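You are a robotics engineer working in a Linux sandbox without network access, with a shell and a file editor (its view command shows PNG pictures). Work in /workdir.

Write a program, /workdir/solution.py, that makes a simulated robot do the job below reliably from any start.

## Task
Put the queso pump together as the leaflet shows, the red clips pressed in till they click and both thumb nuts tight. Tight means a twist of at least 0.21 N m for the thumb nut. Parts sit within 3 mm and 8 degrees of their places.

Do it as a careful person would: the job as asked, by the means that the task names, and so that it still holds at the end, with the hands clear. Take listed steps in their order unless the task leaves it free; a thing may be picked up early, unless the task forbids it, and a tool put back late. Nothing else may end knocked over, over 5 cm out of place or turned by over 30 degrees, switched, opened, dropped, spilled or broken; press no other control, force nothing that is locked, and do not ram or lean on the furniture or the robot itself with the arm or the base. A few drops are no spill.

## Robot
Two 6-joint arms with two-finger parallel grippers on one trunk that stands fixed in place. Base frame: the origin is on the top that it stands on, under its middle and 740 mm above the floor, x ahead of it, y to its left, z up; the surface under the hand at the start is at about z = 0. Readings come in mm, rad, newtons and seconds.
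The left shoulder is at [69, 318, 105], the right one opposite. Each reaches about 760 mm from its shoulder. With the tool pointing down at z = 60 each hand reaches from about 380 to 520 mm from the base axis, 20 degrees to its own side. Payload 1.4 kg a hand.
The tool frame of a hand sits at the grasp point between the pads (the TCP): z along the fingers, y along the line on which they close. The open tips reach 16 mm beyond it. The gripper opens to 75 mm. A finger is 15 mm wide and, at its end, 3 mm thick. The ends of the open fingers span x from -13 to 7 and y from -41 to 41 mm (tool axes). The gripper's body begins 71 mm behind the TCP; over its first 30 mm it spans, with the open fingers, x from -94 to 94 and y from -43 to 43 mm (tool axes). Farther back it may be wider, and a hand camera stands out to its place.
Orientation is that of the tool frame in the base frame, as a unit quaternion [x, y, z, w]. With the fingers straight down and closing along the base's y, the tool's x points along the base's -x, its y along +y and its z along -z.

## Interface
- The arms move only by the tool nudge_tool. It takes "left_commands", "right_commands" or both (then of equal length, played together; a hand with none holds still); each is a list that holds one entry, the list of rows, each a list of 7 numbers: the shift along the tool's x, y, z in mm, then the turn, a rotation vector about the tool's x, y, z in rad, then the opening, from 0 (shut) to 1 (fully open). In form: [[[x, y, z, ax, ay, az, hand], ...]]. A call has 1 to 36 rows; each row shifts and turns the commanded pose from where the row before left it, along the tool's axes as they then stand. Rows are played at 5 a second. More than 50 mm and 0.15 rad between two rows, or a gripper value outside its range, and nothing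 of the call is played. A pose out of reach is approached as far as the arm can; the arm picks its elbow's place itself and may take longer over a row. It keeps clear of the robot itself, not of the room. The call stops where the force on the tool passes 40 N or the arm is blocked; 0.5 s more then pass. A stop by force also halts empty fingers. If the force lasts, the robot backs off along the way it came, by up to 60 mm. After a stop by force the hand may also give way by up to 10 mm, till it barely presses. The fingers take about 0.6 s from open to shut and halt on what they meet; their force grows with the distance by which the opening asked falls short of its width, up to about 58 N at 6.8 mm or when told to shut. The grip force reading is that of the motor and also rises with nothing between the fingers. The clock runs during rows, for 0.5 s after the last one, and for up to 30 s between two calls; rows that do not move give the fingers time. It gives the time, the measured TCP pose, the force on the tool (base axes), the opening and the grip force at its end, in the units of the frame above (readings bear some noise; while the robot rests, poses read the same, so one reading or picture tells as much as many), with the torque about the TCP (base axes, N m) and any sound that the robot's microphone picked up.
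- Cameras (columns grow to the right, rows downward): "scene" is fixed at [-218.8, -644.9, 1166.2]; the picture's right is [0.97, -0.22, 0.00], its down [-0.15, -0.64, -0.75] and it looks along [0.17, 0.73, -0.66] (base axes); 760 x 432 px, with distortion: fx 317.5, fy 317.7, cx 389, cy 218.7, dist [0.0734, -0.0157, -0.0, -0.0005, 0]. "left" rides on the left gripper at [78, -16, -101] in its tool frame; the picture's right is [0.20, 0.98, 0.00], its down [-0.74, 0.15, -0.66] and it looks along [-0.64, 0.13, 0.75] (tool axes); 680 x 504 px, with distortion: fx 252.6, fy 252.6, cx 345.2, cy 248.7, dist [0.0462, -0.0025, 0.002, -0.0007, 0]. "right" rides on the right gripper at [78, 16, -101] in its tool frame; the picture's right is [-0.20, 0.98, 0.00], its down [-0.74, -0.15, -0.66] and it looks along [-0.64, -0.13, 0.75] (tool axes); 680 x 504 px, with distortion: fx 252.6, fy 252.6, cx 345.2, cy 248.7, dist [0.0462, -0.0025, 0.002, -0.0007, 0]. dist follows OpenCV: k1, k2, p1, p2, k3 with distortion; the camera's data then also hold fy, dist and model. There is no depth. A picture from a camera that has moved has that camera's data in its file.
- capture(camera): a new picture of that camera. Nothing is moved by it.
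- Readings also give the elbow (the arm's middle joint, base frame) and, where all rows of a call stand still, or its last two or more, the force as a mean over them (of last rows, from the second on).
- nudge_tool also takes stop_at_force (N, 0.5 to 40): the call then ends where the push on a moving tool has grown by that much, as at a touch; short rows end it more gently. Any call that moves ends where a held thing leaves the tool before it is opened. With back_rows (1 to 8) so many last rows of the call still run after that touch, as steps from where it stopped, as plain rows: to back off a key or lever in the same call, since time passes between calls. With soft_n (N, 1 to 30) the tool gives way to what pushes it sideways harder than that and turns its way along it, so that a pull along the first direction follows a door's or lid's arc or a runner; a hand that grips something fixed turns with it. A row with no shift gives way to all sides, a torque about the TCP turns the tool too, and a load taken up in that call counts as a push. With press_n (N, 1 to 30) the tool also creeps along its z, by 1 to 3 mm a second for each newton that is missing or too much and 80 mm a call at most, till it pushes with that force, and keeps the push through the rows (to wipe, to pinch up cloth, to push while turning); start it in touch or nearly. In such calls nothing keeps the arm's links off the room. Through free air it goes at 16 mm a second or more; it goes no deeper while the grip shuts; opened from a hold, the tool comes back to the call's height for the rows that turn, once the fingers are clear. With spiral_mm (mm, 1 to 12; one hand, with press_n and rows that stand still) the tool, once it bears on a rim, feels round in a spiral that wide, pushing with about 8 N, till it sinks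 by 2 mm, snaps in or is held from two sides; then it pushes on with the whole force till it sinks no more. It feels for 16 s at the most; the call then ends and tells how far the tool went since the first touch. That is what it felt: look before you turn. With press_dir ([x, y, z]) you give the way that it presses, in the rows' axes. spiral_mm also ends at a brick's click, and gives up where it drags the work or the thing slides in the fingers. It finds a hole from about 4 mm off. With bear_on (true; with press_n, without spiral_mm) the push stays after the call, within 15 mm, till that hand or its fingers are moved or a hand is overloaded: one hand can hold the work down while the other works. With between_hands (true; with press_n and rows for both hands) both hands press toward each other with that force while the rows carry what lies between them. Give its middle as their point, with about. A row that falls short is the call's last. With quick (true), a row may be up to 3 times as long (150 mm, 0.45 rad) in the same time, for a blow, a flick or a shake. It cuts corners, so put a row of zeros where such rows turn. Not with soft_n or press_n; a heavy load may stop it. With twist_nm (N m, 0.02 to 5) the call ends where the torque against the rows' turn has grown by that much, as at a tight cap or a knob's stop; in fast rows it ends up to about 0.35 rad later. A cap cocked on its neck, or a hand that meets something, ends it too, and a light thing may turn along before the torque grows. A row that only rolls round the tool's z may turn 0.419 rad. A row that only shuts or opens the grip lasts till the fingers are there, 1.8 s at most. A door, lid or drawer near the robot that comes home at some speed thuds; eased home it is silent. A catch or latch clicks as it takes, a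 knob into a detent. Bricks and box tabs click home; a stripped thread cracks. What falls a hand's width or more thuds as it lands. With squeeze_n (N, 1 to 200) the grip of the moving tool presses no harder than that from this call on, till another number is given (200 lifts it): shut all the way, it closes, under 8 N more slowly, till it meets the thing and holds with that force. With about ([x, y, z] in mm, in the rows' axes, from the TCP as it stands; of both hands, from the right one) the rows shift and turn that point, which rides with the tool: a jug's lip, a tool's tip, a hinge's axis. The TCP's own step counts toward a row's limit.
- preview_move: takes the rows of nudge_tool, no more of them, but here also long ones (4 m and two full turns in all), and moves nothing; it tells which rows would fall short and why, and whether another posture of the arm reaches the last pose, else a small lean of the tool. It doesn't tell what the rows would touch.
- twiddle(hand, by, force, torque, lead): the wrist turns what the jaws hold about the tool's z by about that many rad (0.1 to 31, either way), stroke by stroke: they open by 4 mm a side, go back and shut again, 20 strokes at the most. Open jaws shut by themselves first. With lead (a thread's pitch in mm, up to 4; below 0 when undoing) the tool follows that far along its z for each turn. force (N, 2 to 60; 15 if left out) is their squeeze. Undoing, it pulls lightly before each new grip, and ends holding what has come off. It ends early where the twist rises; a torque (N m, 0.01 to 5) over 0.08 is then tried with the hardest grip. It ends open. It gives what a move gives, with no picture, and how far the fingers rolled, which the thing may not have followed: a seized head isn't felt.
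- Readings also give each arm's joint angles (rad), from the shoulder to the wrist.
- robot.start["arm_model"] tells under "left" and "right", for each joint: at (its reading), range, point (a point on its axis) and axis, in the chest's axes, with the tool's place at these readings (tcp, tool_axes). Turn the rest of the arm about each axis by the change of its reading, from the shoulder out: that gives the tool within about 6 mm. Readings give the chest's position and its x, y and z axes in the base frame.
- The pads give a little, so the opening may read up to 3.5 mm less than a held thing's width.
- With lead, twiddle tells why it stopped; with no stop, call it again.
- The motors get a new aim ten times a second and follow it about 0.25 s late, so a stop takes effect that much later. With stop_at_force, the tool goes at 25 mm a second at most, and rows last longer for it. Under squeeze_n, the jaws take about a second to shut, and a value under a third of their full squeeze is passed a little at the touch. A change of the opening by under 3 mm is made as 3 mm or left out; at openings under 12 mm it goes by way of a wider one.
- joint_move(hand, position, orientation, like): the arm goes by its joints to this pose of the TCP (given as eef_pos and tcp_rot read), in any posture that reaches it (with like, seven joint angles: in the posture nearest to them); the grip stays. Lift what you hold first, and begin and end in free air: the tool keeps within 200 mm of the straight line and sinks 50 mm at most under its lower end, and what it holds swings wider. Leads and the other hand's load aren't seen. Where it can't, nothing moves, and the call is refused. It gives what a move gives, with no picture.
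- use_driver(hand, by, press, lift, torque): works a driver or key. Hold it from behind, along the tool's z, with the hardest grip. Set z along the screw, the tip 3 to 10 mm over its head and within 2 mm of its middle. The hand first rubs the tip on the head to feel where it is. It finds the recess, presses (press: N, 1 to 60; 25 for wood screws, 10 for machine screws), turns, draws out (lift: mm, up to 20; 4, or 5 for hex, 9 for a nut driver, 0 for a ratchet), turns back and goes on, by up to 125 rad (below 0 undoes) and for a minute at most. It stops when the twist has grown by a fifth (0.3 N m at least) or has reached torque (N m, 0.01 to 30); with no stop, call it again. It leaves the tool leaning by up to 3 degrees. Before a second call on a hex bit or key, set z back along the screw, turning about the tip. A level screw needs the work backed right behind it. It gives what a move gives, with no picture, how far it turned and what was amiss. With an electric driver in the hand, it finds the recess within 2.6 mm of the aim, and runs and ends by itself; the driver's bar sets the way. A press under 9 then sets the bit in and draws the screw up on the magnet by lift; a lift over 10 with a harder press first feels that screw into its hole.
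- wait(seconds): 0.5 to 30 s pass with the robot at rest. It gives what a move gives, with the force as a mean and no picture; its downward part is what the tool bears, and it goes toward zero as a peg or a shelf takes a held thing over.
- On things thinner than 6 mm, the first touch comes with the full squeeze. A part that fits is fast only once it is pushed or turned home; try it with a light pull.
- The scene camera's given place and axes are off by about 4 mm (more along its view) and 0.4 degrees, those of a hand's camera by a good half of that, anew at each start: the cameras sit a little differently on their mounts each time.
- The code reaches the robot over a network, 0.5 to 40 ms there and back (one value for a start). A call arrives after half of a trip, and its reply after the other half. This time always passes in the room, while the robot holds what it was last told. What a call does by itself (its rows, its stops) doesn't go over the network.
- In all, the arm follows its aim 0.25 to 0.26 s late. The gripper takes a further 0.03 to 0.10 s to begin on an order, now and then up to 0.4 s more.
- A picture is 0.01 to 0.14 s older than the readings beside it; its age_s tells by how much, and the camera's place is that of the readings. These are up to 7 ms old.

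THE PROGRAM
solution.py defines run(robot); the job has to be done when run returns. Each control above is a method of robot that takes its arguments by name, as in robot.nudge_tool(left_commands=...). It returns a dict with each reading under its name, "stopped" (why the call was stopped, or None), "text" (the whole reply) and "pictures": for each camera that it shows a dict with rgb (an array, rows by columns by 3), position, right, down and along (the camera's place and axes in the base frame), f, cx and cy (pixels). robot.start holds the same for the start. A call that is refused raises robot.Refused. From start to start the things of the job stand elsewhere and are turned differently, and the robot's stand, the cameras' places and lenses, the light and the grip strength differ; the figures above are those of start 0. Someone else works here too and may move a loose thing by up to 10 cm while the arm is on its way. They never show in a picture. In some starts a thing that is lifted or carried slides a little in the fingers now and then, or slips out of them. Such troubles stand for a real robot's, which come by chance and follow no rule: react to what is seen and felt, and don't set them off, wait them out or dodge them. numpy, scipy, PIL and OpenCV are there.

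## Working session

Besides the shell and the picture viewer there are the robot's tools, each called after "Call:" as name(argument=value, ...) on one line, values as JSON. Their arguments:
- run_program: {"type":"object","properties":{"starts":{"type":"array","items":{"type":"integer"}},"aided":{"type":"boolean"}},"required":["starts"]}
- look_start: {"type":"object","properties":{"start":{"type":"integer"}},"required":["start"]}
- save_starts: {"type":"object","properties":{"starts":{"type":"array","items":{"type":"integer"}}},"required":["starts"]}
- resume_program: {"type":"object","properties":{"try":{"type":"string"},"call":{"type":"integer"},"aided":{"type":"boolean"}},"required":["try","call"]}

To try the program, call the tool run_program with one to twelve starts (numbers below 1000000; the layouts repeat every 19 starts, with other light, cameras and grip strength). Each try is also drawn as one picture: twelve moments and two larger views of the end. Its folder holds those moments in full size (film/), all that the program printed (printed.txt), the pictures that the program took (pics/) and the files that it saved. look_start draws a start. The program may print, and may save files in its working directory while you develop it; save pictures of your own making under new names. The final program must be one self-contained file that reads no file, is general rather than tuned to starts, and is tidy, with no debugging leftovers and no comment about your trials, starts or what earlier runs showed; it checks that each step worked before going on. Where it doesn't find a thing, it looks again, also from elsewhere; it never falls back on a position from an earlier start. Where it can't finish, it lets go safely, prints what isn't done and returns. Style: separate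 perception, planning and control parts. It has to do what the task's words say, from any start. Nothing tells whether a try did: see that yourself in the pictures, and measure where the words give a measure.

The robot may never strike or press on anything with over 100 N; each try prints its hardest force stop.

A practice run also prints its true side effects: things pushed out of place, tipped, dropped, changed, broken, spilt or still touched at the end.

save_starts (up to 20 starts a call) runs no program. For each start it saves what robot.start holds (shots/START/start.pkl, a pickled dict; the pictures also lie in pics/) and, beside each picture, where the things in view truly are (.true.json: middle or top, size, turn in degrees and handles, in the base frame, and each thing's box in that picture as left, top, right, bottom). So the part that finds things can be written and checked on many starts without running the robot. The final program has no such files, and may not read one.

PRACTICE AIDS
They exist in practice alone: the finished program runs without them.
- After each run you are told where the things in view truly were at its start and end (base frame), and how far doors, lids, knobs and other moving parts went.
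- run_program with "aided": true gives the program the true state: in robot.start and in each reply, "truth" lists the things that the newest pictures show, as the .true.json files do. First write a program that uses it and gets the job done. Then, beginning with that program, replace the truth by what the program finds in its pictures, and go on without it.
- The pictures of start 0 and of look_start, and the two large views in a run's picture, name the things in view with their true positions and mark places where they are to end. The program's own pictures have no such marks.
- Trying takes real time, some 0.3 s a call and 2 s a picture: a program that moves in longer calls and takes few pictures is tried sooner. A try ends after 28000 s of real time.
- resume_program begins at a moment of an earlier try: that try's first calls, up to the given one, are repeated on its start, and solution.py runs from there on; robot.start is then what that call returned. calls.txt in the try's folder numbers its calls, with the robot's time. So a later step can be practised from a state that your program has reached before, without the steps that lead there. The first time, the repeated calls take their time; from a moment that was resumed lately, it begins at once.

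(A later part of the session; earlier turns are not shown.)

```bash
cd /workdir && cat src/48_tracking.py src/85_handling.py
```

```text
# ----------------------------------------------------------------------------------------------
# Perception: following things that have been found
# ----------------------------------------------------------------------------------------------

def follow_housing(picture, site, held=()):
    """The housing's pose as a picture shows it.  If it has been moved, the site is told.

    Where too little of it shows, the parts in it still tell whether it has been moved by much.
    """
    def fitted(body, hiding, reach):
        screens = [(part.kind.body, part.pose) for part in hiding] + list(held)
        start = slide_onto_edges(body, site.housing, picture, reach, screens)
        return fit_edges(body, start, [picture], (0.004, 0.004, 0.02, 3, 3, 0.8), (4, 3, 2, 2), screens,
                         prior=site.housing)

    fit = fitted(HOUSING, site.parts, 6)
    if fit.length < 300:
        fit = fitted(site.assembly(), [part for part in site.parts if not part.home], 12)
        in_place = norm(step_between(site.housing, fit.pose, 100 * Z)[3:5]) < 2.5
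        if fit.length < 400 or in_place and fit.support > 0.38:
            return site.housing
    if fit.support < 0.5:
        raise Astray('the housing is not where it was')
    step = step_between(site.housing, fit.pose, 70 * Z) * (0, 0, 1, 1, 1, 0)
    if norm(step * (0, 0, 80, 1, 1, 0)) > 1.0:
        site.move_housing(moved(site.housing, step, place_of(site.housing)))
    return fit.pose


def register(picture, site, held=()):
    """Puts a picture's camera where the housing in it says; gives the way back to the arm's frame."""
    back = follow_housing(picture, site, held)
    back = back @ inverse(site.housing)
    picture.pose, picture.tool = inverse(back) @ picture.pose, inverse(back) @ picture.tool
    picture.from_world = inverse(picture.pose)
    return back


def follow_rotor(pictures, site, held=()):
    """Corrects the pose of the mounted rotor within its play; its rollers go along."""
    rotor = next(part for part in site.parts if part.kind is ROTOR)
    screens = site.screens(rotor.middle, rotor) + list(held)
    fit = fit_edges(ROTOR.body, rotor.pose, pictures, (0.002, 0.002, 0.02, 0.25, 0.25, 0.1), (3, 2, 2), screens)
    if fit.support > 0.4:
        for part in site.parts:
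            if part.kind is ROLLER and part.seat is not None:
                part.pose = fit.pose @ inverse(rotor.pose) @ part.pose
        rotor.pose = fit.pose


def follow_part(part, pictures, site, twins=False):
    """Corrects the pose of a loose part from pictures; tells whether the last one still shows it."""
    kind, screens = part.kind, site.screens(part.middle, part)
    start = likeliest(kind.body, part.pose[None], pictures, (7.5, 7.5, 0), screens)[0]
    fit = fit_edges(kind.body, start, pictures, (0.06, 0.06, 0.1, 3, 3, 1.5), (5, 4, 3, 2, 2), screens)
    if twins:
        fit = truest_twin(kind, fit, pictures, screens)
    fit = at_rest(kind, fit, pictures, screens, site) or above_ground(kind, fit, pictures, screens, site)
    last = fit_edges(kind.body, fit.pose, pictures[-1:], (0.03, 0.03, 0.03, 2, 2, 1), (4, 3, 2), screens)
    there = fit.support > kind.plain and (last.support > 0.45 or last.length < 40)
    if there:
        part.pose = fit.pose
    return there


def follow_held(kind, grasp, picture):
    """The grasp as a picture shows it, which differs if the part has slid; None if it's gone."""
    pose = picture.tool @ inverse(grasp.pose)
    stayed = fit_edges(kind.body, pose, [picture], (0.006, 0.006, 0.006, 0.3, 0.3, 0.3), (3, 2, 2))
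    best = fit_edges(kind.body, pose, [picture], (0.05, 0.15, 0.05, 3, 1, 3), (6, 4, 3, 2, 2), axes=picture.tool)
    if best.support < 0.65:
        pinch = apply(picture.tool, 10 * Z)
        tried = np.array([moved(pose, np.r_[angle * picture.tool[:3, 1], 0, 0, 0], pinch)
                          for angle in np.arange(-60, 61, 4 if kind.large else 10) * DEG])
        fits = [fit_edges(kind.body, start, [picture], (0.05, 0.15, 0.05, 3, 1, 3), (4, 3, 2, 2), axes=picture.tool)
                for start in likeliest(kind.body, tried, [picture], (9, 9, 0))]
        best = max(fits + [best], key=lambda fit: fit.merit)
    if stayed.support > best.support - 0.06:
        best = stayed
    return (Grasp(inverse(best.pose) @ picture.tool, grasp.width, 0.0, grasp.mounting_cost)
            if best.support > 0.42 else None)


def first_held(reach, kind, picture):
    """The grasp just after the fingers have shut, when the part still has its old height."""
    planned, found = inverse(reach.grasp.pose), inverse(picture.tool) @ reach.pose
    step = step_between(planned, found, kind.body.middle) * (0, 1, 0, 1, 0, 1)
    pose = picture.tool @ moved(planned, step, apply(planned, kind.body.middle))
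    fit = fit_edges(kind.body, pose, [picture], (0.012, 0.012, 0.05, 2, 2, 0.5), (5, 4, 3, 2, 2))
    return Grasp(inverse(fit.pose if fit.support > 0.5 else pose) @ picture.tool,
                 reach.grasp.width, 0.0, reach.grasp.mounting_cost)


def fit_at_seat(part, seat, pictures, site):
    """The fit of a part that has been put in: in its seat, or wherever it has stuck on the way."""
    kind, screens = part.kind, site.screens(part.middle, part)
    higher = shift(np.outer(np.arange(0, kind.entry + 5, 2.5), site.housing[:3, 2])) @ seat
    fits = [fit_edges(kind.body, start, pictures, (0.03, 0.03, 0.06, 0.7, 0.7, 1.5), (4, 3, 2, 2), screens)
            for start in [part.pose, *likeliest(kind.body, higher, pictures, (1.5, 1.5, 0), screens, 2)]]
    return max(fits, key=lambda fit: fit.support + 0.08 * (fit is fits[0]))
# ----------------------------------------------------------------------------------------------
# Job: taking a part, putting it down, putting it in
# ----------------------------------------------------------------------------------------------

class Handling:
    """Does things with parts, and keeps the site's record of them true."""

    HOVER = 3.5
    HARDEST = 200
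    DEAR_PUSH = 8.0

    def __init__(self, crew):
        self.crew, self.site = crew, crew.site
        self.begin_anew()

    def begin_anew(self):
        self.tried = []              # the poses of the tool that this step has used
        self.stops_made = 0
        self.failed_picks = 0        # of the part as it now lies

    def tries_like(self, tool):
        return sum(norm(step_between(other, tool, FINGERTIP) * (90, 90, 90, 1, 1, 1)) < 45 for other in self.tried)

    def best_of(self, reaches):
        """The cheapest reach; those like earlier tries count as dearer, and so does each further stop."""
        return min(reaches, default=None,
                   key=lambda reach: reach.cost + 1.5 * self.tries_like(reach.tool)
                   + self.stops_made * (reach.seat is None))

    def choose(self, parts, sides=None):
        """The part that is easiest to take and put in, and the reach for it if there is any."""
        crew = self.crew
        owners = {reach: part for part in parts
                  for reach in crew.planner(part.kind, part).picks(part.pose, sides, crew.working)}
        reach = self.best_of(owners)
        return owners.get(reach, parts[0]), reach

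    def is_cornered(self, part):
        """Whether a part lies by the robot's body or the tube's place, and will be awkward to take at its step."""
        site = self.site
        if to_pillars(part.middle) > 150 and site.to_tube(apply(part.pose, part.kind.skin)).min() > 25:
            return False
        with site.as_at_step(part.kind):
            return site.is_roofed(part) or is_awkward(self.choose([part])[1])

    def cornered(self, kind):
        return [part for part in self.site.loose(kind) if self.is_cornered(part)]

    def inspect(self, part):
        """Looks at a part from two sides, so as to be sure how it lies."""
        facing = part.pose[:3, 0] if part.kind is CLIP else Z
        part.close_ups = self.crew.look_around(apply(part.pose, part.kind.skin[::5]), 2, part, facing=facing)
        if part.close_ups and not follow_part(part, part.close_ups, self.site, twins=True):
            self.site.lose(part, part.middle)
            fit = locate(part.kind, part.pose if part.kind.large else shift(part.middle), part.close_ups, self.site)
            if fit is None:
                raise Setback('it is not where it was')
            part.pose = fit.pose
            self.site.parts.append(part)
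            del self.site.missing[part.kind]

    def fetch(self, parts):
        """Takes one of some loose parts, or does what it needs first: a close look, a push, the other arm."""
        part, reach = self.choose(parts)
        awkward = (is_awkward(reach) or self.failed_picks > 2 or self.site.is_roofed(part)
                   or to_pillars(part.middle) < 150 and self.is_cornered(part))
        doubtful = awkward or self.failed_picks or part.kind.twins or not part.kind.rests_flat(part.pose)
        if doubtful and part.close_ups is None:
            return self.inspect(part)
        push = awkward and self.choose_push(part)
        if self.crew.spare and not reach and not (push and push.cost < self.DEAR_PUSH):
            calibrate_far(self.crew, self.crew.spare, part.middle)
        elif push:
            self.push(part, push)
        elif reach:
            self.pick(part, reach)
        else:
            part.close_ups = None
            raise Setback('no grasp reaches it, and it cannot be pushed')

    def choose_push(self, part):
        crew, kind = self.crew, part.kind
        with self.site.as_at_step(kind):
            afterwards = crew.planner(kind, part).navigators
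        options = pushes(crew.planner(kind, part), part, crew.planner(kind).navigators, afterwards)
        return min(options, key=lambda push: push.cost + 1.5 * self.tries_like(push.tools[0]), default=None)

    def push(self, part, push):
        """Pushes a part to a roomier place, where it has to be looked for anew."""
        crew, arm = self.crew, self.crew.arms[push.side]
        self.tried.append(push.tools[0])
        crew.go_above(arm, push.tools[0], 30, push.opening)
        land(arm, push.tools[0], 25)
        self.site.lose(part, part.middle + push.shift)
        self.failed_picks = 0
        postures = arm.model.solve(push.tools)
        arm.follow(postures, 0.12, rest=1)
        arm.follow(postures[-2:-1], 0.2)
        crew.rise(arm)

    def pick(self, part, reach):
        """Takes a loose part, after a last look at it from just above."""
        crew, kind = self.crew, part.kind
        arm = crew.arms[reach.side]
        pictures = [picture for picture in part.close_ups or ()
                    if picture.arm is arm.model and not kind.rests_flat(part.pose)]
        self.tried.append(reach.tool)
        self.failed_picks += 1
        for _ in range(3):
            crew.go_above(arm, reach.tool, 45, reach.opening)
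            pictures.append(arm.picture())
            if not follow_part(part, pictures, self.site):
                self.site.lose(part, part.middle)
                raise Setback('it is not where it was')
            planned, (_, reach) = self.tried.pop(), self.choose([part], [arm.side])
            self.tried.append(reach.tool if reach else planned)
            if reach is None:
                raise Setback('the grasp does not fit')
            if norm(step_between(planned, reach.tool, FINGERTIP) * (60, 60, 60, 1, 1, 1)) < 16:
                break
        else:
            crew.go_above(arm, reach.tool, 45, reach.opening)
        arm.opening, part.close_ups = reach.opening, None
        miss = land(arm, reach.tool, 25)
        if norm(miss) > 5:
            raise (Blocked if norm(miss) > 12 else Setback)(f'the fingers stop {norm(miss):.0f} mm from their place')
        arm.grip(0, kind.squeeze)
        width = arm.width
        if not -5.5 < width - reach.grasp.width < 3:
            arm.release(reach.opening)
            raise Setback(f'the fingers shut to {width:.0f} mm instead of {reach.grasp.width:.0f}')
        self.site.parts.remove(part)
        crew.held = Held(arm, kind, first_held(reach, kind, arm.picture()), replace(reach, seat=None, lift=1.5))
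        crew.rise(arm)
        if arm.lag > 14:
            self.put_down(crew.held.origin)
            raise Blocked('it catches on something')
        self.failed_picks = 0

    def check_grasp(self):
        """Looks at the part in the hand, which may have slid; gives the picture."""
        held = self.crew.held
        picture = held.arm.picture()
        grasp = follow_held(held.kind, held.grasp, picture)
        if grasp is None:
            raise Setback('it does not show between the fingers')
        held.grasp = grasp
        return picture

    def deliver(self, to_seat=True):
        """Takes the held part to its seat, or puts it down to be taken anew."""
        held = self.crew.held
        if to_seat:
            self.check_grasp()
        reach = self.best_of(self.crew.planner(held.kind).places(held.arm, held.grasp, to_seat)) or held.origin
        self.tried.append(reach.tool)
        if reach.seat is None:
            self.put_down(reach)
        else:
            self.put_in(reach)

    def let_go(self, opening):
        held = self.crew.held
        part = Part(held.kind, held.pose)
        held.arm.release(opening)
        self.crew.held = None
        self.site.parts.append(part)
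        self.crew.rise(held.arm)
        return part

    def put_down(self, reach):
        crew, held = self.crew, self.crew.held
        crew.go_above(held.arm, reach.tool, 20)
        held.grasp = follow_held(held.kind, held.grasp, held.arm.picture()) or held.grasp
        tool = shift((reach.lift - 0.5) * Z) @ reach.pose @ held.grasp.pose
        held.arm.follow(line_of(held.arm, tool, Z, (15, 10, 5, 0)), 0.1, rest=1)
        self.let_go(reach.opening).pose = reach.pose
        self.stops_made += 1

    def line_up(self, reach):
        """Brings the held part exactly over its seat; gives the run-up and the tool's pose there."""
        crew, site, held = self.crew, self.site, self.crew.held
        kind, arm = held.kind, held.arm
        up = site.housing[:3, 2]
        raised = shift((kind.entry + self.HOVER) * up)
        tool = raised @ reach.tool
        run_up = RunUp(arm, tool, up)
        crew.go(arm, run_up.start(tool))
        for _ in range(4):
            run_up.to(tool)
            picture = self.check_grasp()
            in_hand = [(kind.body, held.pose)]
            back = register(picture, site, in_hand)
            if kind is ROLLER:
                follow_rotor([picture], site, in_hand)
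            wanted = kind.nearest_alike(raised @ back @ site.seat(kind, reach.seat), held.pose)
            tool = wanted @ held.grasp.pose
            miss = step_between(wanted, held.pose, kind.lowest(wanted))
            if norm(miss[3:]) > 15 or norm(miss[:3]) > 12 * DEG:
                raise Setback('it is no longer in line with its seat')
            if norm(miss[3:5]) < 0.8 and norm(miss[:3]) * kind.body.radius < 1.0 and abs(miss[5]) < 1.5:
                break
        return run_up, tool

    def put_in(self, reach):
        """Lowers the held part onto its seat, feeling how far it goes, and lets go of it."""
        held = self.crew.held
        kind, arm = held.kind, held.arm
        run_up, tool = self.line_up(reach)
        way = kind.entry - (THREAD if kind is NUT else reach.lift)
        arm.sounds = ''
        left = way - run_up.insert(tool, self.HOVER, way)
        if left > (min(10, way - 12) if kind.slides else 2.5):
            raise Setback(f'it sticks {left:.0f} mm above its seat')
        if kind is CLIP:
            arm.grip(0, self.HARDEST)
            if not press(arm, -run_up.direction, apply(held.pose, kind.body.middle), 42):
                raise Setback('it does not click')
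        part = self.let_go(min(reach.opening, held.grasp.width + 7) if kind is ROLLER else reach.opening)
        self.check_seat(part, reach.seat, THREAD * (kind is NUT))

    def look_at_seat(self, part, index, height=0.0):
        """Looks from several sides at a part that has been put in; gives its fit and its miss."""
        site, kind = self.site, part.kind
        part.seat, pictures = index, []
        part.pose = kind.nearest_alike(site.seat(kind, index) @ shift(height * Z), part.pose)
        for _ in range(2):
            skin = apply(part.pose, kind.skin)
            top = skin[skin[:, 2] > part.middle[2]]
            for picture in self.crew.look_around(top[::1 + len(top) // 30], 2, part, pictures):
                register(picture, site)
                pictures.append(picture)
            fit = fit_at_seat(part, part.pose @ shift(-height * Z), pictures, site)
            miss = step_between(part.pose, fit.pose, kind.body.middle)
            seated = fit.support > 0.4 and norm(miss[3:5]) < kind.leeway and miss[5] < 3.0 and norm(miss[:2]) < 6 * DEG
            if seated:
                break
        return seated, fit, miss

    def check_seat(self, part, index, height=0.0):
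        """Notes a part as put in if it sits in its seat, or at a height over it."""
        seated, fit, miss = self.look_at_seat(part, index, height)
        if seated:
            part.pose = moved(part.pose, miss * (0, 0, 1, 1, 1, 0), place_of(part.pose))
            part.home = part.kind is not NUT
        elif fit.support > 0.4:
            part.pose, part.seat = fit.pose, None
            raise Setback(f'it lies {norm(miss[3:]):.1f} mm and {norm(miss[:2]) / DEG:.0f} degrees from its seat')
        else:
            self.site.lose(part, part.middle)
            raise Setback('it does not show in its seat')

    def screw_down(self, nut):
        """Runs a nut down its stud and tightens it."""
        crew, site = self.crew, self.site
        if self.tried:
            self.check_seat(nut, nut.seat, THREAD)
        side, opening, tools = crew.planner(NUT, nut).stroke(site.seat(NUT, nut.seat), crew.working)
        arm, planned = crew.arms[side], site.housing
        self.tried.append(tools[0])
        crew.go_above(arm, tools[0], 30, opening)
        change = register(arm.picture(), site) @ site.housing @ inverse(planned)
        if norm(step_between(np.eye(4), change, nut.middle)[3:]) > 8:
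            raise Setback('its stud is not where it was')
        land(arm, change @ tools[0], 22)
        tight = Screwing(arm, change @ tools, opening, site.seat(NUT, nut.seat)).screw(THREAD / PITCH + 3)
        crew.rise(arm)
        if not tight:
            raise Setback('it does not get tight')
        if not self.look_at_seat(nut, nut.seat)[0]:
            raise Setback('it is tight, but does not show on the cover')
        nut.home = True
```

```bash
cd /workdir && cat src/70_control.py src/75_touch.py src/90_job.py
```

```text
# ----------------------------------------------------------------------------------------------
# Control
# ----------------------------------------------------------------------------------------------

class Arm:
    """Drives one arm along true joint angles, making up for its errors and its friction."""

    LAG = np.array([4.0, 8.5, 8.0, 9.5, 9.0, 7.5]) * 1e-3      # behind the command, from friction
    DRAG = np.array([0, 0, 0, 0.09, 0.09, 0.09])               # s that the wrist trails the rest
    ROW_TIME, MOST_ROWS = 0.2, 36

    def __init__(self, robot, side):
        self.robot, self.side = robot, side
        start = robot.start
        tool = shift(start[side + '_eef_pos'])
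        tool[:3, :3] = Rotation.from_quat(start[side + '_tcp_rot']).as_matrix()
        picture = Picture(start['pictures'][side])
        self.model = ArmModel(side, start['arm_model'][side]['range'], inverse(tool) @ picture.pose, picture)
        self.opening, self.sounds = FULL_OPENING, ''
        self.calls = 0               # since the command was last given outright
        self.calibrations = 0        # that have been tried
        self.read(start)
        self.trust_reading()

    def read(self, reply):
        """Takes the motors' angles from a reply, sharpened by the finer reading of the TCP."""
        angles = np.array(reply[self.side + '_joint angles'])[READ_JOINTS]
        angles = (angles - UPRIGHT_READING) * MIRROR[self.side]
        miss = reply[self.side + '_eef_pos'] - FOOT[self.side] - place_of(link_frames(angles)[6])
        rates = jacobian(angles)[3:]
        self.motors = angles + np.linalg.solve(rates.T @ rates + 170 ** 2 * np.eye(6), rates.T @ miss)
        self.width = reply[self.side + '_gripper_width']
        self.force = np.array(reply[self.side + '_wrist_force'])
        self.torque = np.array(reply[self.side + '_torque'])
        self.sounds += str(reply.get('heard', ''))
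        self.reply = reply

    def trust_reading(self):
        """Takes the arm to be commanded to where it is."""
        self.command = self.motors.copy()
        self.aim, self.aimed_heading = self.joints, np.zeros(6)

    def trust_command(self):
        """Works out anew what the command aims at, after the model has changed."""
        motors = self.command - self.LAG * self.aimed_heading
        self.aim = motors + self.model.slip(motors, self.aimed_heading)

    @property
    def heading(self):
        return np.clip((self.command - self.motors) / self.LAG, -1, 1)

    @property
    def joints(self):
        return self.motors + self.model.slip(self.motors, self.heading)

    @property
    def tool(self):
        return self.model.tool(self.joints)

    @property
    def lag(self):
        """How far the hand is kept from where it is aimed."""
        return norm(place_of(self.tool) - place_of(self.model.tool(self.aim)))

    def picture(self):
        shot = self.robot.capture(camera=self.side)['pictures'][self.side]
        return Picture(shot, self.model, self.motors, self.heading, self.width)

    def send(self, rows, **options):
        self.calls += 1
        try:
            self.read(self.robot.nudge_tool(**{self.side + '_commands': [rows]}, **options))
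        except self.robot.Refused as refusal:
            return f'refused: {refusal}'
        return self.reply['stopped'] or ('fell short' if 'out of reach' in self.reply['text'] else None)

    def rows_to(self, commands):
        """The rows that take the commanded pose through these postures."""
        tools = link_frames(np.vstack([self.command, commands]))[6]
        rows = []
        for step in inverse(tools[:-1]) @ tools[1:]:
            count = int(max(norm(place_of(step)) / 49, norm(turn_of(step)) / 0.148)) + 1
            part = turn_of(step) / count
            for index in range(count):
                by = apply(turn(part, -index), place_of(step) / count)
                rows.append([*map(float, by), *map(float, part), self.opening / FULL_OPENING])
        return rows

    def commands_for(self, postures):
        """Motor commands that bring the true angles through postures, one in each row's time."""
        steps = np.diff(np.vstack([self.aim, postures]), axis=0)
        headings = []
        for step in steps:
            self.aimed_heading = np.clip(self.aimed_heading + step / 0.003, -1, 1)
            headings.append(self.aimed_heading)
        self.aim, headings = postures[-1], np.array(headings)
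        commands = postures - self.model.slip(postures - self.model.errors[:6], headings) + self.LAG * headings
        return commands + self.DRAG * np.vstack([steps[1:], np.zeros(6)]) / self.ROW_TIME

    def play(self, postures, rest=0):
        """Goes through postures, one to a row, then rests for some rows."""
        trail = np.vstack([self.aim, postures])
        commands = self.commands_for(trail[1:])
        commands = np.vstack([commands] + [commands[-1]] * rest)
        rows = self.rows_to(np.clip(commands, self.model.low + 0.004, self.model.high - 0.004))
        self.command = np.clip(commands[-1], self.model.low + 0.004, self.model.high - 0.004)
        for first in range(0, len(rows), self.MOST_ROWS):
            trouble = self.send(rows[first:first + self.MOST_ROWS])
            if trouble and 'left the tool' in trouble:
                self.trust_reading()
                raise Slipped('it has slipped in the fingers')
            if trouble:
                self.back_off(trail, trouble)
                raise (Setback if trouble == 'fell short' else Blocked)(f'the {self.side} arm was stopped: {trouble}')

    def follow(self, path, speed=1.0, rest=0):
        """Goes along a path, easing in and out; speed is a share of the greatest."""
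        path = between(np.vstack([self.aim, path]), 0.03)
        if len(path) > 1:
            tools = link_frames(path)[6]
            steps = inverse(tools[:-1]) @ tools[1:]
            rows = np.max([norm(place_of(steps), axis=1) / 42, norm(turn_of(steps), axis=1) / 0.125,
                           np.abs(np.diff(path, axis=0)).max(1) / 0.17], axis=0) / speed
            lengths = np.r_[0, np.cumsum(rows)]
            count = np.arange(1, int(lengths[-1]) + 4)
            paces = np.minimum(np.minimum(count, count[::-1]) / 3, 1)
            path = along(path, lengths, np.cumsum(paces) / paces.sum() * lengths[-1])
        self.play(path, rest=rest)

    def back_off(self, trail, trouble):
        """After a stop the command is unknown: sets it anew, and goes back a little along a trail."""
        if trouble != 'fell short':
            rise = link_frames(self.motors)[6][2, :3] * 6
            self.send([[*map(float, rise), 0, 0, 0, self.opening / FULL_OPENING]] * 3)
        self.anchor()
        reached = np.abs(trail - self.joints).max(1).argmin()
        if trouble == 'fell short' and reached:
            commands = self.commands_for(trail[reached - 1::-1][:5])
            self.send(self.rows_to(commands)[:self.MOST_ROWS])
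            self.anchor()

    def command_outright(self, command):
        tool = shift(FOOT[self.side]) @ link_frames(command)[6]
        with suppress(self.robot.Refused):
            self.read(self.robot.joint_move(
                hand=self.side, position=place_of(tool).tolist(),
                orientation=Rotation.from_matrix(tool[:3, :3]).as_quat().tolist(),
                like=[float(angle) for angle in self.reply[self.side + '_joint angles']]))
        self.calls = 0

    def anchor(self):
        """Commands the arm to where it is read to be."""
        here = self.motors
        self.command_outright(here)
        self.trust_reading()
        self.command = here

    def refresh(self):
        """Gives the same command anew now and then, as rows only add to it and let it drift."""
        if self.calls > 12:
            self.command_outright(self.command)

    def grip(self, opening, squeeze=None):
        """Opens the fingers to a width or, with a squeeze in N, shuts them on what lies between."""
        self.opening = float(np.clip(opening, 0, FULL_OPENING))
        for _ in range(2):
            if not self.send(self.rows_to([self.command] * 2), **({'squeeze_n': squeeze} if squeeze else {})):
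                break
            self.anchor()

    def release(self, opening):
        """Opens the fingers, and eases them again if they wedge between things."""
        self.grip(max(opening, self.width + 6))
        if self.width < self.opening - 2:
            self.grip(self.width - 3)
# ----------------------------------------------------------------------------------------------
# Control: the last millimetres
# ----------------------------------------------------------------------------------------------

def line_of(arm, tool, direction, heights):
    """The postures that have the tool at some heights above a pose."""
    postures = arm.model.solve(shift(np.outer(heights, direction)) @ tool)
    if (arm.model.room(postures) <= 0).any():
        raise Setback(f'a pose is out of the {arm.side} arm\'s reach')
    return postures


def land(arm, tool, height):
    """Comes down on a pose from a height, again if it is missed; gives the miss that is left."""
    trim = np.zeros(6)
    for start in (height, 12, 12):
        postures = line_of(arm, tool, way_up(tool), np.linspace(start, 0, 5))
        arm.follow(postures[:1] + trim, 0.3)
        arm.follow(postures + trim, 0.11, rest=1)
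        miss = apply(arm.tool, FINGERTIP) - apply(tool, FINGERTIP)
        if norm(miss[:2]) < 2.2 and abs(miss[2]) < 1.2:
            break
        trim += np.clip(postures[-1] - arm.joints, -0.012, 0.012)
    return miss


class RunUp:
    """Comes down on a pose the same way each time, so that friction leaves the same miss.

    Every joint is given a way of its own to go, also those that the descent hardly needs.
    """

    LEAST = np.array([0.014, 0.012, 0.012, 0.025, 0.03, 0.03])
    SPEED = 0.06

    def __init__(self, arm, tool, direction):
        self.arm, self.direction, self.trim = arm, direction, np.zeros(6)
        at, below = line_of(arm, tool, direction, (0, -6))
        self.offset = np.copysign(np.maximum(np.abs(at - below) * 14 / 6, self.LEAST), at - below)

    def start(self, tool):
        posture = line_of(self.arm, tool, self.direction, [0])[0] + self.trim + self.offset
        return np.clip(posture, self.arm.model.low + self.arm.model.errors[:6],
                       self.arm.model.high + self.arm.model.errors[:6])

    def to(self, tool, beyond=0.0):
        """Stops at the pose, and learns from the miss, or goes on through it."""
        postures = line_of(self.arm, tool, self.direction, np.linspace(0, -beyond, 4))
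        self.arm.follow([self.start(tool)], 0.25)
        self.arm.follow(postures + self.trim, self.SPEED, rest=2)
        if not beyond:
            self.trim += postures[0] - self.arm.joints

    def down(self, tool, depth, speed=0.12):
        """Goes on from where it is to a depth below the pose."""
        reached = (place_of(tool) - place_of(self.arm.model.tool(self.arm.aim - self.trim))) @ self.direction
        self.arm.follow(line_of(self.arm, tool, self.direction, -np.linspace(reached, depth, 6)) + self.trim,
                        speed, rest=1)

    def insert(self, tool, gap, way):
        """Goes down from a pose, over a gap and on into a fit; tells how far it has got into that."""
        def sunk():
            return (place_of(tool) - place_of(self.arm.tool)) @ self.direction - gap

        for depth in [depth for depth in (8, 15, 25, 35, 45) if depth < way - 1 or depth == 8] + [way + 2]:
            if depth == 8:
                self.to(tool, gap + depth)
            else:
                self.down(tool, gap + depth)
            for radius in (3, 5, 7):
                if sunk() < min(depth - 3, way - 2.5):
                    self.wiggle(radius)
            if sunk() < depth - 6.5:
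                break
        return sunk()

    def wiggle(self, radius):
        """Circles once round the present aim, so that a part which bears on a rim can slip in."""
        centre = self.arm.aim
        angles = np.linspace(0, 3 * np.pi, 19)[1:]
        circle = (lifted(ring(1, angles), 0) * radius
                  * np.minimum(1, np.minimum(angles, angles[-1] - angles) / 1.5)[:, None])
        self.arm.play(centre + circle @ np.linalg.inv(jacobian(centre))[:, 3:].T, rest=1)


def strain_for(arm, force, point):
    """How much farther the joints must be commanded for the hand to push with a force at a point."""
    lever = point - place_of(arm.tool)
    return jacobian(arm.joints).T @ np.r_[np.cross(lever, force), force] / 1000 / STIFFNESS


def press(arm, direction, point, most):
    """Pushes ever harder at a point till a click is heard, and eases off; tells whether it was."""
    rest, start = arm.aim, place_of(arm.tool)
    for force in np.arange(6, most + 1, 4):
        if has_clicked(arm) or (place_of(arm.tool) - start) @ direction > 9:
            break
        arm.follow([rest + strain_for(arm, force * direction, point)], 0.1, rest=1)
    arm.follow([rest], 0.2)
    return has_clicked(arm)


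def has_clicked(arm):
    return 'snap' in arm.sounds or 'click' in arm.sounds


class Screwing:
    """Turns a nut stroke by stroke.  While it runs, the fingers slip before its thread can strip."""

    RUNNING_SQUEEZE = 28.0
    MET, TIGHT = 0.19, 0.48           # twists in N m as they read, with the wrist's friction

    def __init__(self, arm, tools, opening, axis):
        self.arm, self.opening, self.axis = arm, opening, axis
        self.postures = arm.model.solve(tools)
        self.sunk = arm.model.solve(shift(np.outer(np.linspace(0, -2, len(tools)), axis[:3, 2])) @ tools)
        self.span = np.abs(turn_of(tools[1:] @ inverse(tools[:-1])) @ axis[:3, 2]).sum()

    @property
    def twist(self):
        """With which the hand turns the nut clockwise."""
        lever = (place_of(self.arm.tool) - place_of(self.axis)) / 1000
        return (self.arm.torque + np.cross(lever, self.arm.force)) @ self.axis[:3, 2]

    def take(self, squeeze):
        self.arm.grip(0, squeeze)
        if not 24 < self.arm.width < 33:
            raise Setback(f'the fingers shut to {self.arm.width:.0f} mm beside the nut')

    def go_back(self):
        self.arm.grip(self.opening)
        reached = norm(self.postures - self.arm.aim, axis=1).argmin()
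        self.arm.follow(self.postures[reached::-1], 1.15)
        self.arm.refresh()

    def stroke(self):
        """Turns the nut through the whole span; tells whether it has come to bear on something."""
        self.take(self.RUNNING_SQUEEZE)
        try:
            self.arm.follow(self.sunk, 1.15)
            met = self.twist > self.MET
        except Slipped:
            met = True
        self.go_back()
        return met

    def screw(self, turns):
        """Goes on for so many turns at most; tells whether the nut got tight."""
        return any(self.stroke() and self.tighten() for _ in range(int(turns * 2 * np.pi / self.span) + 1))

    def tighten(self):
        """Goes on in short steps with the hardest grip; tells whether the twist got high enough."""
        self.take(200)
        lengths, twists = np.linspace(0, self.span, len(self.postures)), [0]
        for angle in np.arange(0.03, min(self.span, 0.8), 0.03):
            self.arm.play(along(self.postures, lengths, [angle]), rest=1)
            twists.append(self.twist)
            if min(twists[-2:]) > self.TIGHT - 0.12 and twists[-1] > self.TIGHT:
                break
        self.go_back()
        return max(twists) > self.TIGHT
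# ----------------------------------------------------------------------------------------------
# Job: the leaflet's steps
# ----------------------------------------------------------------------------------------------

class Job:
    """Goes through the steps in their order, and tries a step again after a setback."""

    def __init__(self, crew):
        self.crew, self.site, self.handling = crew, crew.site, Handling(crew)

    def assemble(self):
        for kind in STEPS:
            if kind is TUBE:
                for later in AFTER_TUBE:
                    self.make_room(later)
            while self.left_to_do(kind):
                self.advance(kind)

    def left_to_do(self, kind):
        open_seats = len(self.site.open_seats(kind))
        return 2 * open_seats + len(self.site.slack_nuts()) if kind is NUT else open_seats

    def advance(self, kind):
        """Gets one more part into its seat, or one more nut tight."""
        before = self.left_to_do(kind)
        if not self.persist(kind, self.site.loose, lambda: self.left_to_do(kind) < before, moves=48, mounting=True):
            raise Lost(f'the {kind.name} could not be put in')

    def make_room(self, kind):
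        """Gets parts out of tight corners, while the tube does not yet bar the way."""
        def done():
            return not (self.crew.held or kind in self.site.missing or self.handling.cornered(kind))

        self.persist(kind, self.handling.cornered, done, moves=21, mounting=False)

    def persist(self, kind, wanted, done, moves, mounting):
        """Works on the wanted parts of a kind till it is done or too much has gone wrong; tells which."""
        setbacks, in_this_grasp, astray = 0, 0, False
        self.handling.begin_anew()
        for _ in range(moves):
            try:
                if astray:
                    find_housing_again(self.crew)
                    astray = False
                elif done():
                    return True
                else:
                    self.next_move(kind, wanted, to_seat=mounting and in_this_grasp < 3)
            except SETBACKS as setback:
                print(f'{kind.name}: {setback}')
                astray = astray or isinstance(setback, Astray) or isinstance(setback, Blocked) and self.crew.by_housing
                setbacks, in_this_grasp = setbacks + 1, in_this_grasp + 1
                self.regain()
            if setbacks > moves / 3:
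                break
            in_this_grasp *= self.crew.held is not None
        return done()

    def next_move(self, kind, wanted, to_seat):
        site, held = self.site, self.crew.held
        if site.slack_nuts():
            self.handling.screw_down(site.slack_nuts()[0])
        elif held:
            self.handling.deliver(to_seat and held.kind is kind)
        elif kind not in site.missing and (parts := wanted(kind)):
            self.handling.fetch(parts)
        elif not any(hunt(self.crew, kind, []) or site.loose(kind) for _ in range(2)):
            raise Lost(f'the {kind.name} is nowhere in view')

    def regain(self):
        """Gets the hand clear after a setback, and notes where a part has slipped out of it."""
        crew, held = self.crew, self.crew.held
        with noted():
            if held:
                held.arm.grip(0, held.kind.squeeze)
            if held and held.arm.width < min(held.grasp.width - 7, 8):
                self.site.missing[held.kind], crew.held = place_of(held.pose), None
            if crew.working:
                crew.rise(crew.working)

    def withdraw(self):
        """Puts down what is still held, and takes the hands away."""
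        for _ in range(4):
            try:
                if self.crew.held:
                    self.handling.deliver(to_seat=False)
                return self.crew.park()
            except SETBACKS as setback:
                print(setback)
                self.regain()

    def report(self):
        undone = [kind.name for kind in STEPS if self.left_to_do(kind)]
        print('not done: ' + ', '.join(undone) if undone else 'done: the pump is together and both nuts are tight')


def run(robot):
    overview = Picture(robot.start['pictures']['scene'])
    try:
        job = Job(Crew(robot, Site(find_board(robot, overview))))
    except SETBACKS as setback:
        return print(f'nothing is done: {setback}')
    try:
        survey(job.crew, overview)
        job.assemble()
    except (*SETBACKS, Lost) as trouble:
        print(trouble)
    job.withdraw()
    job.report()
```

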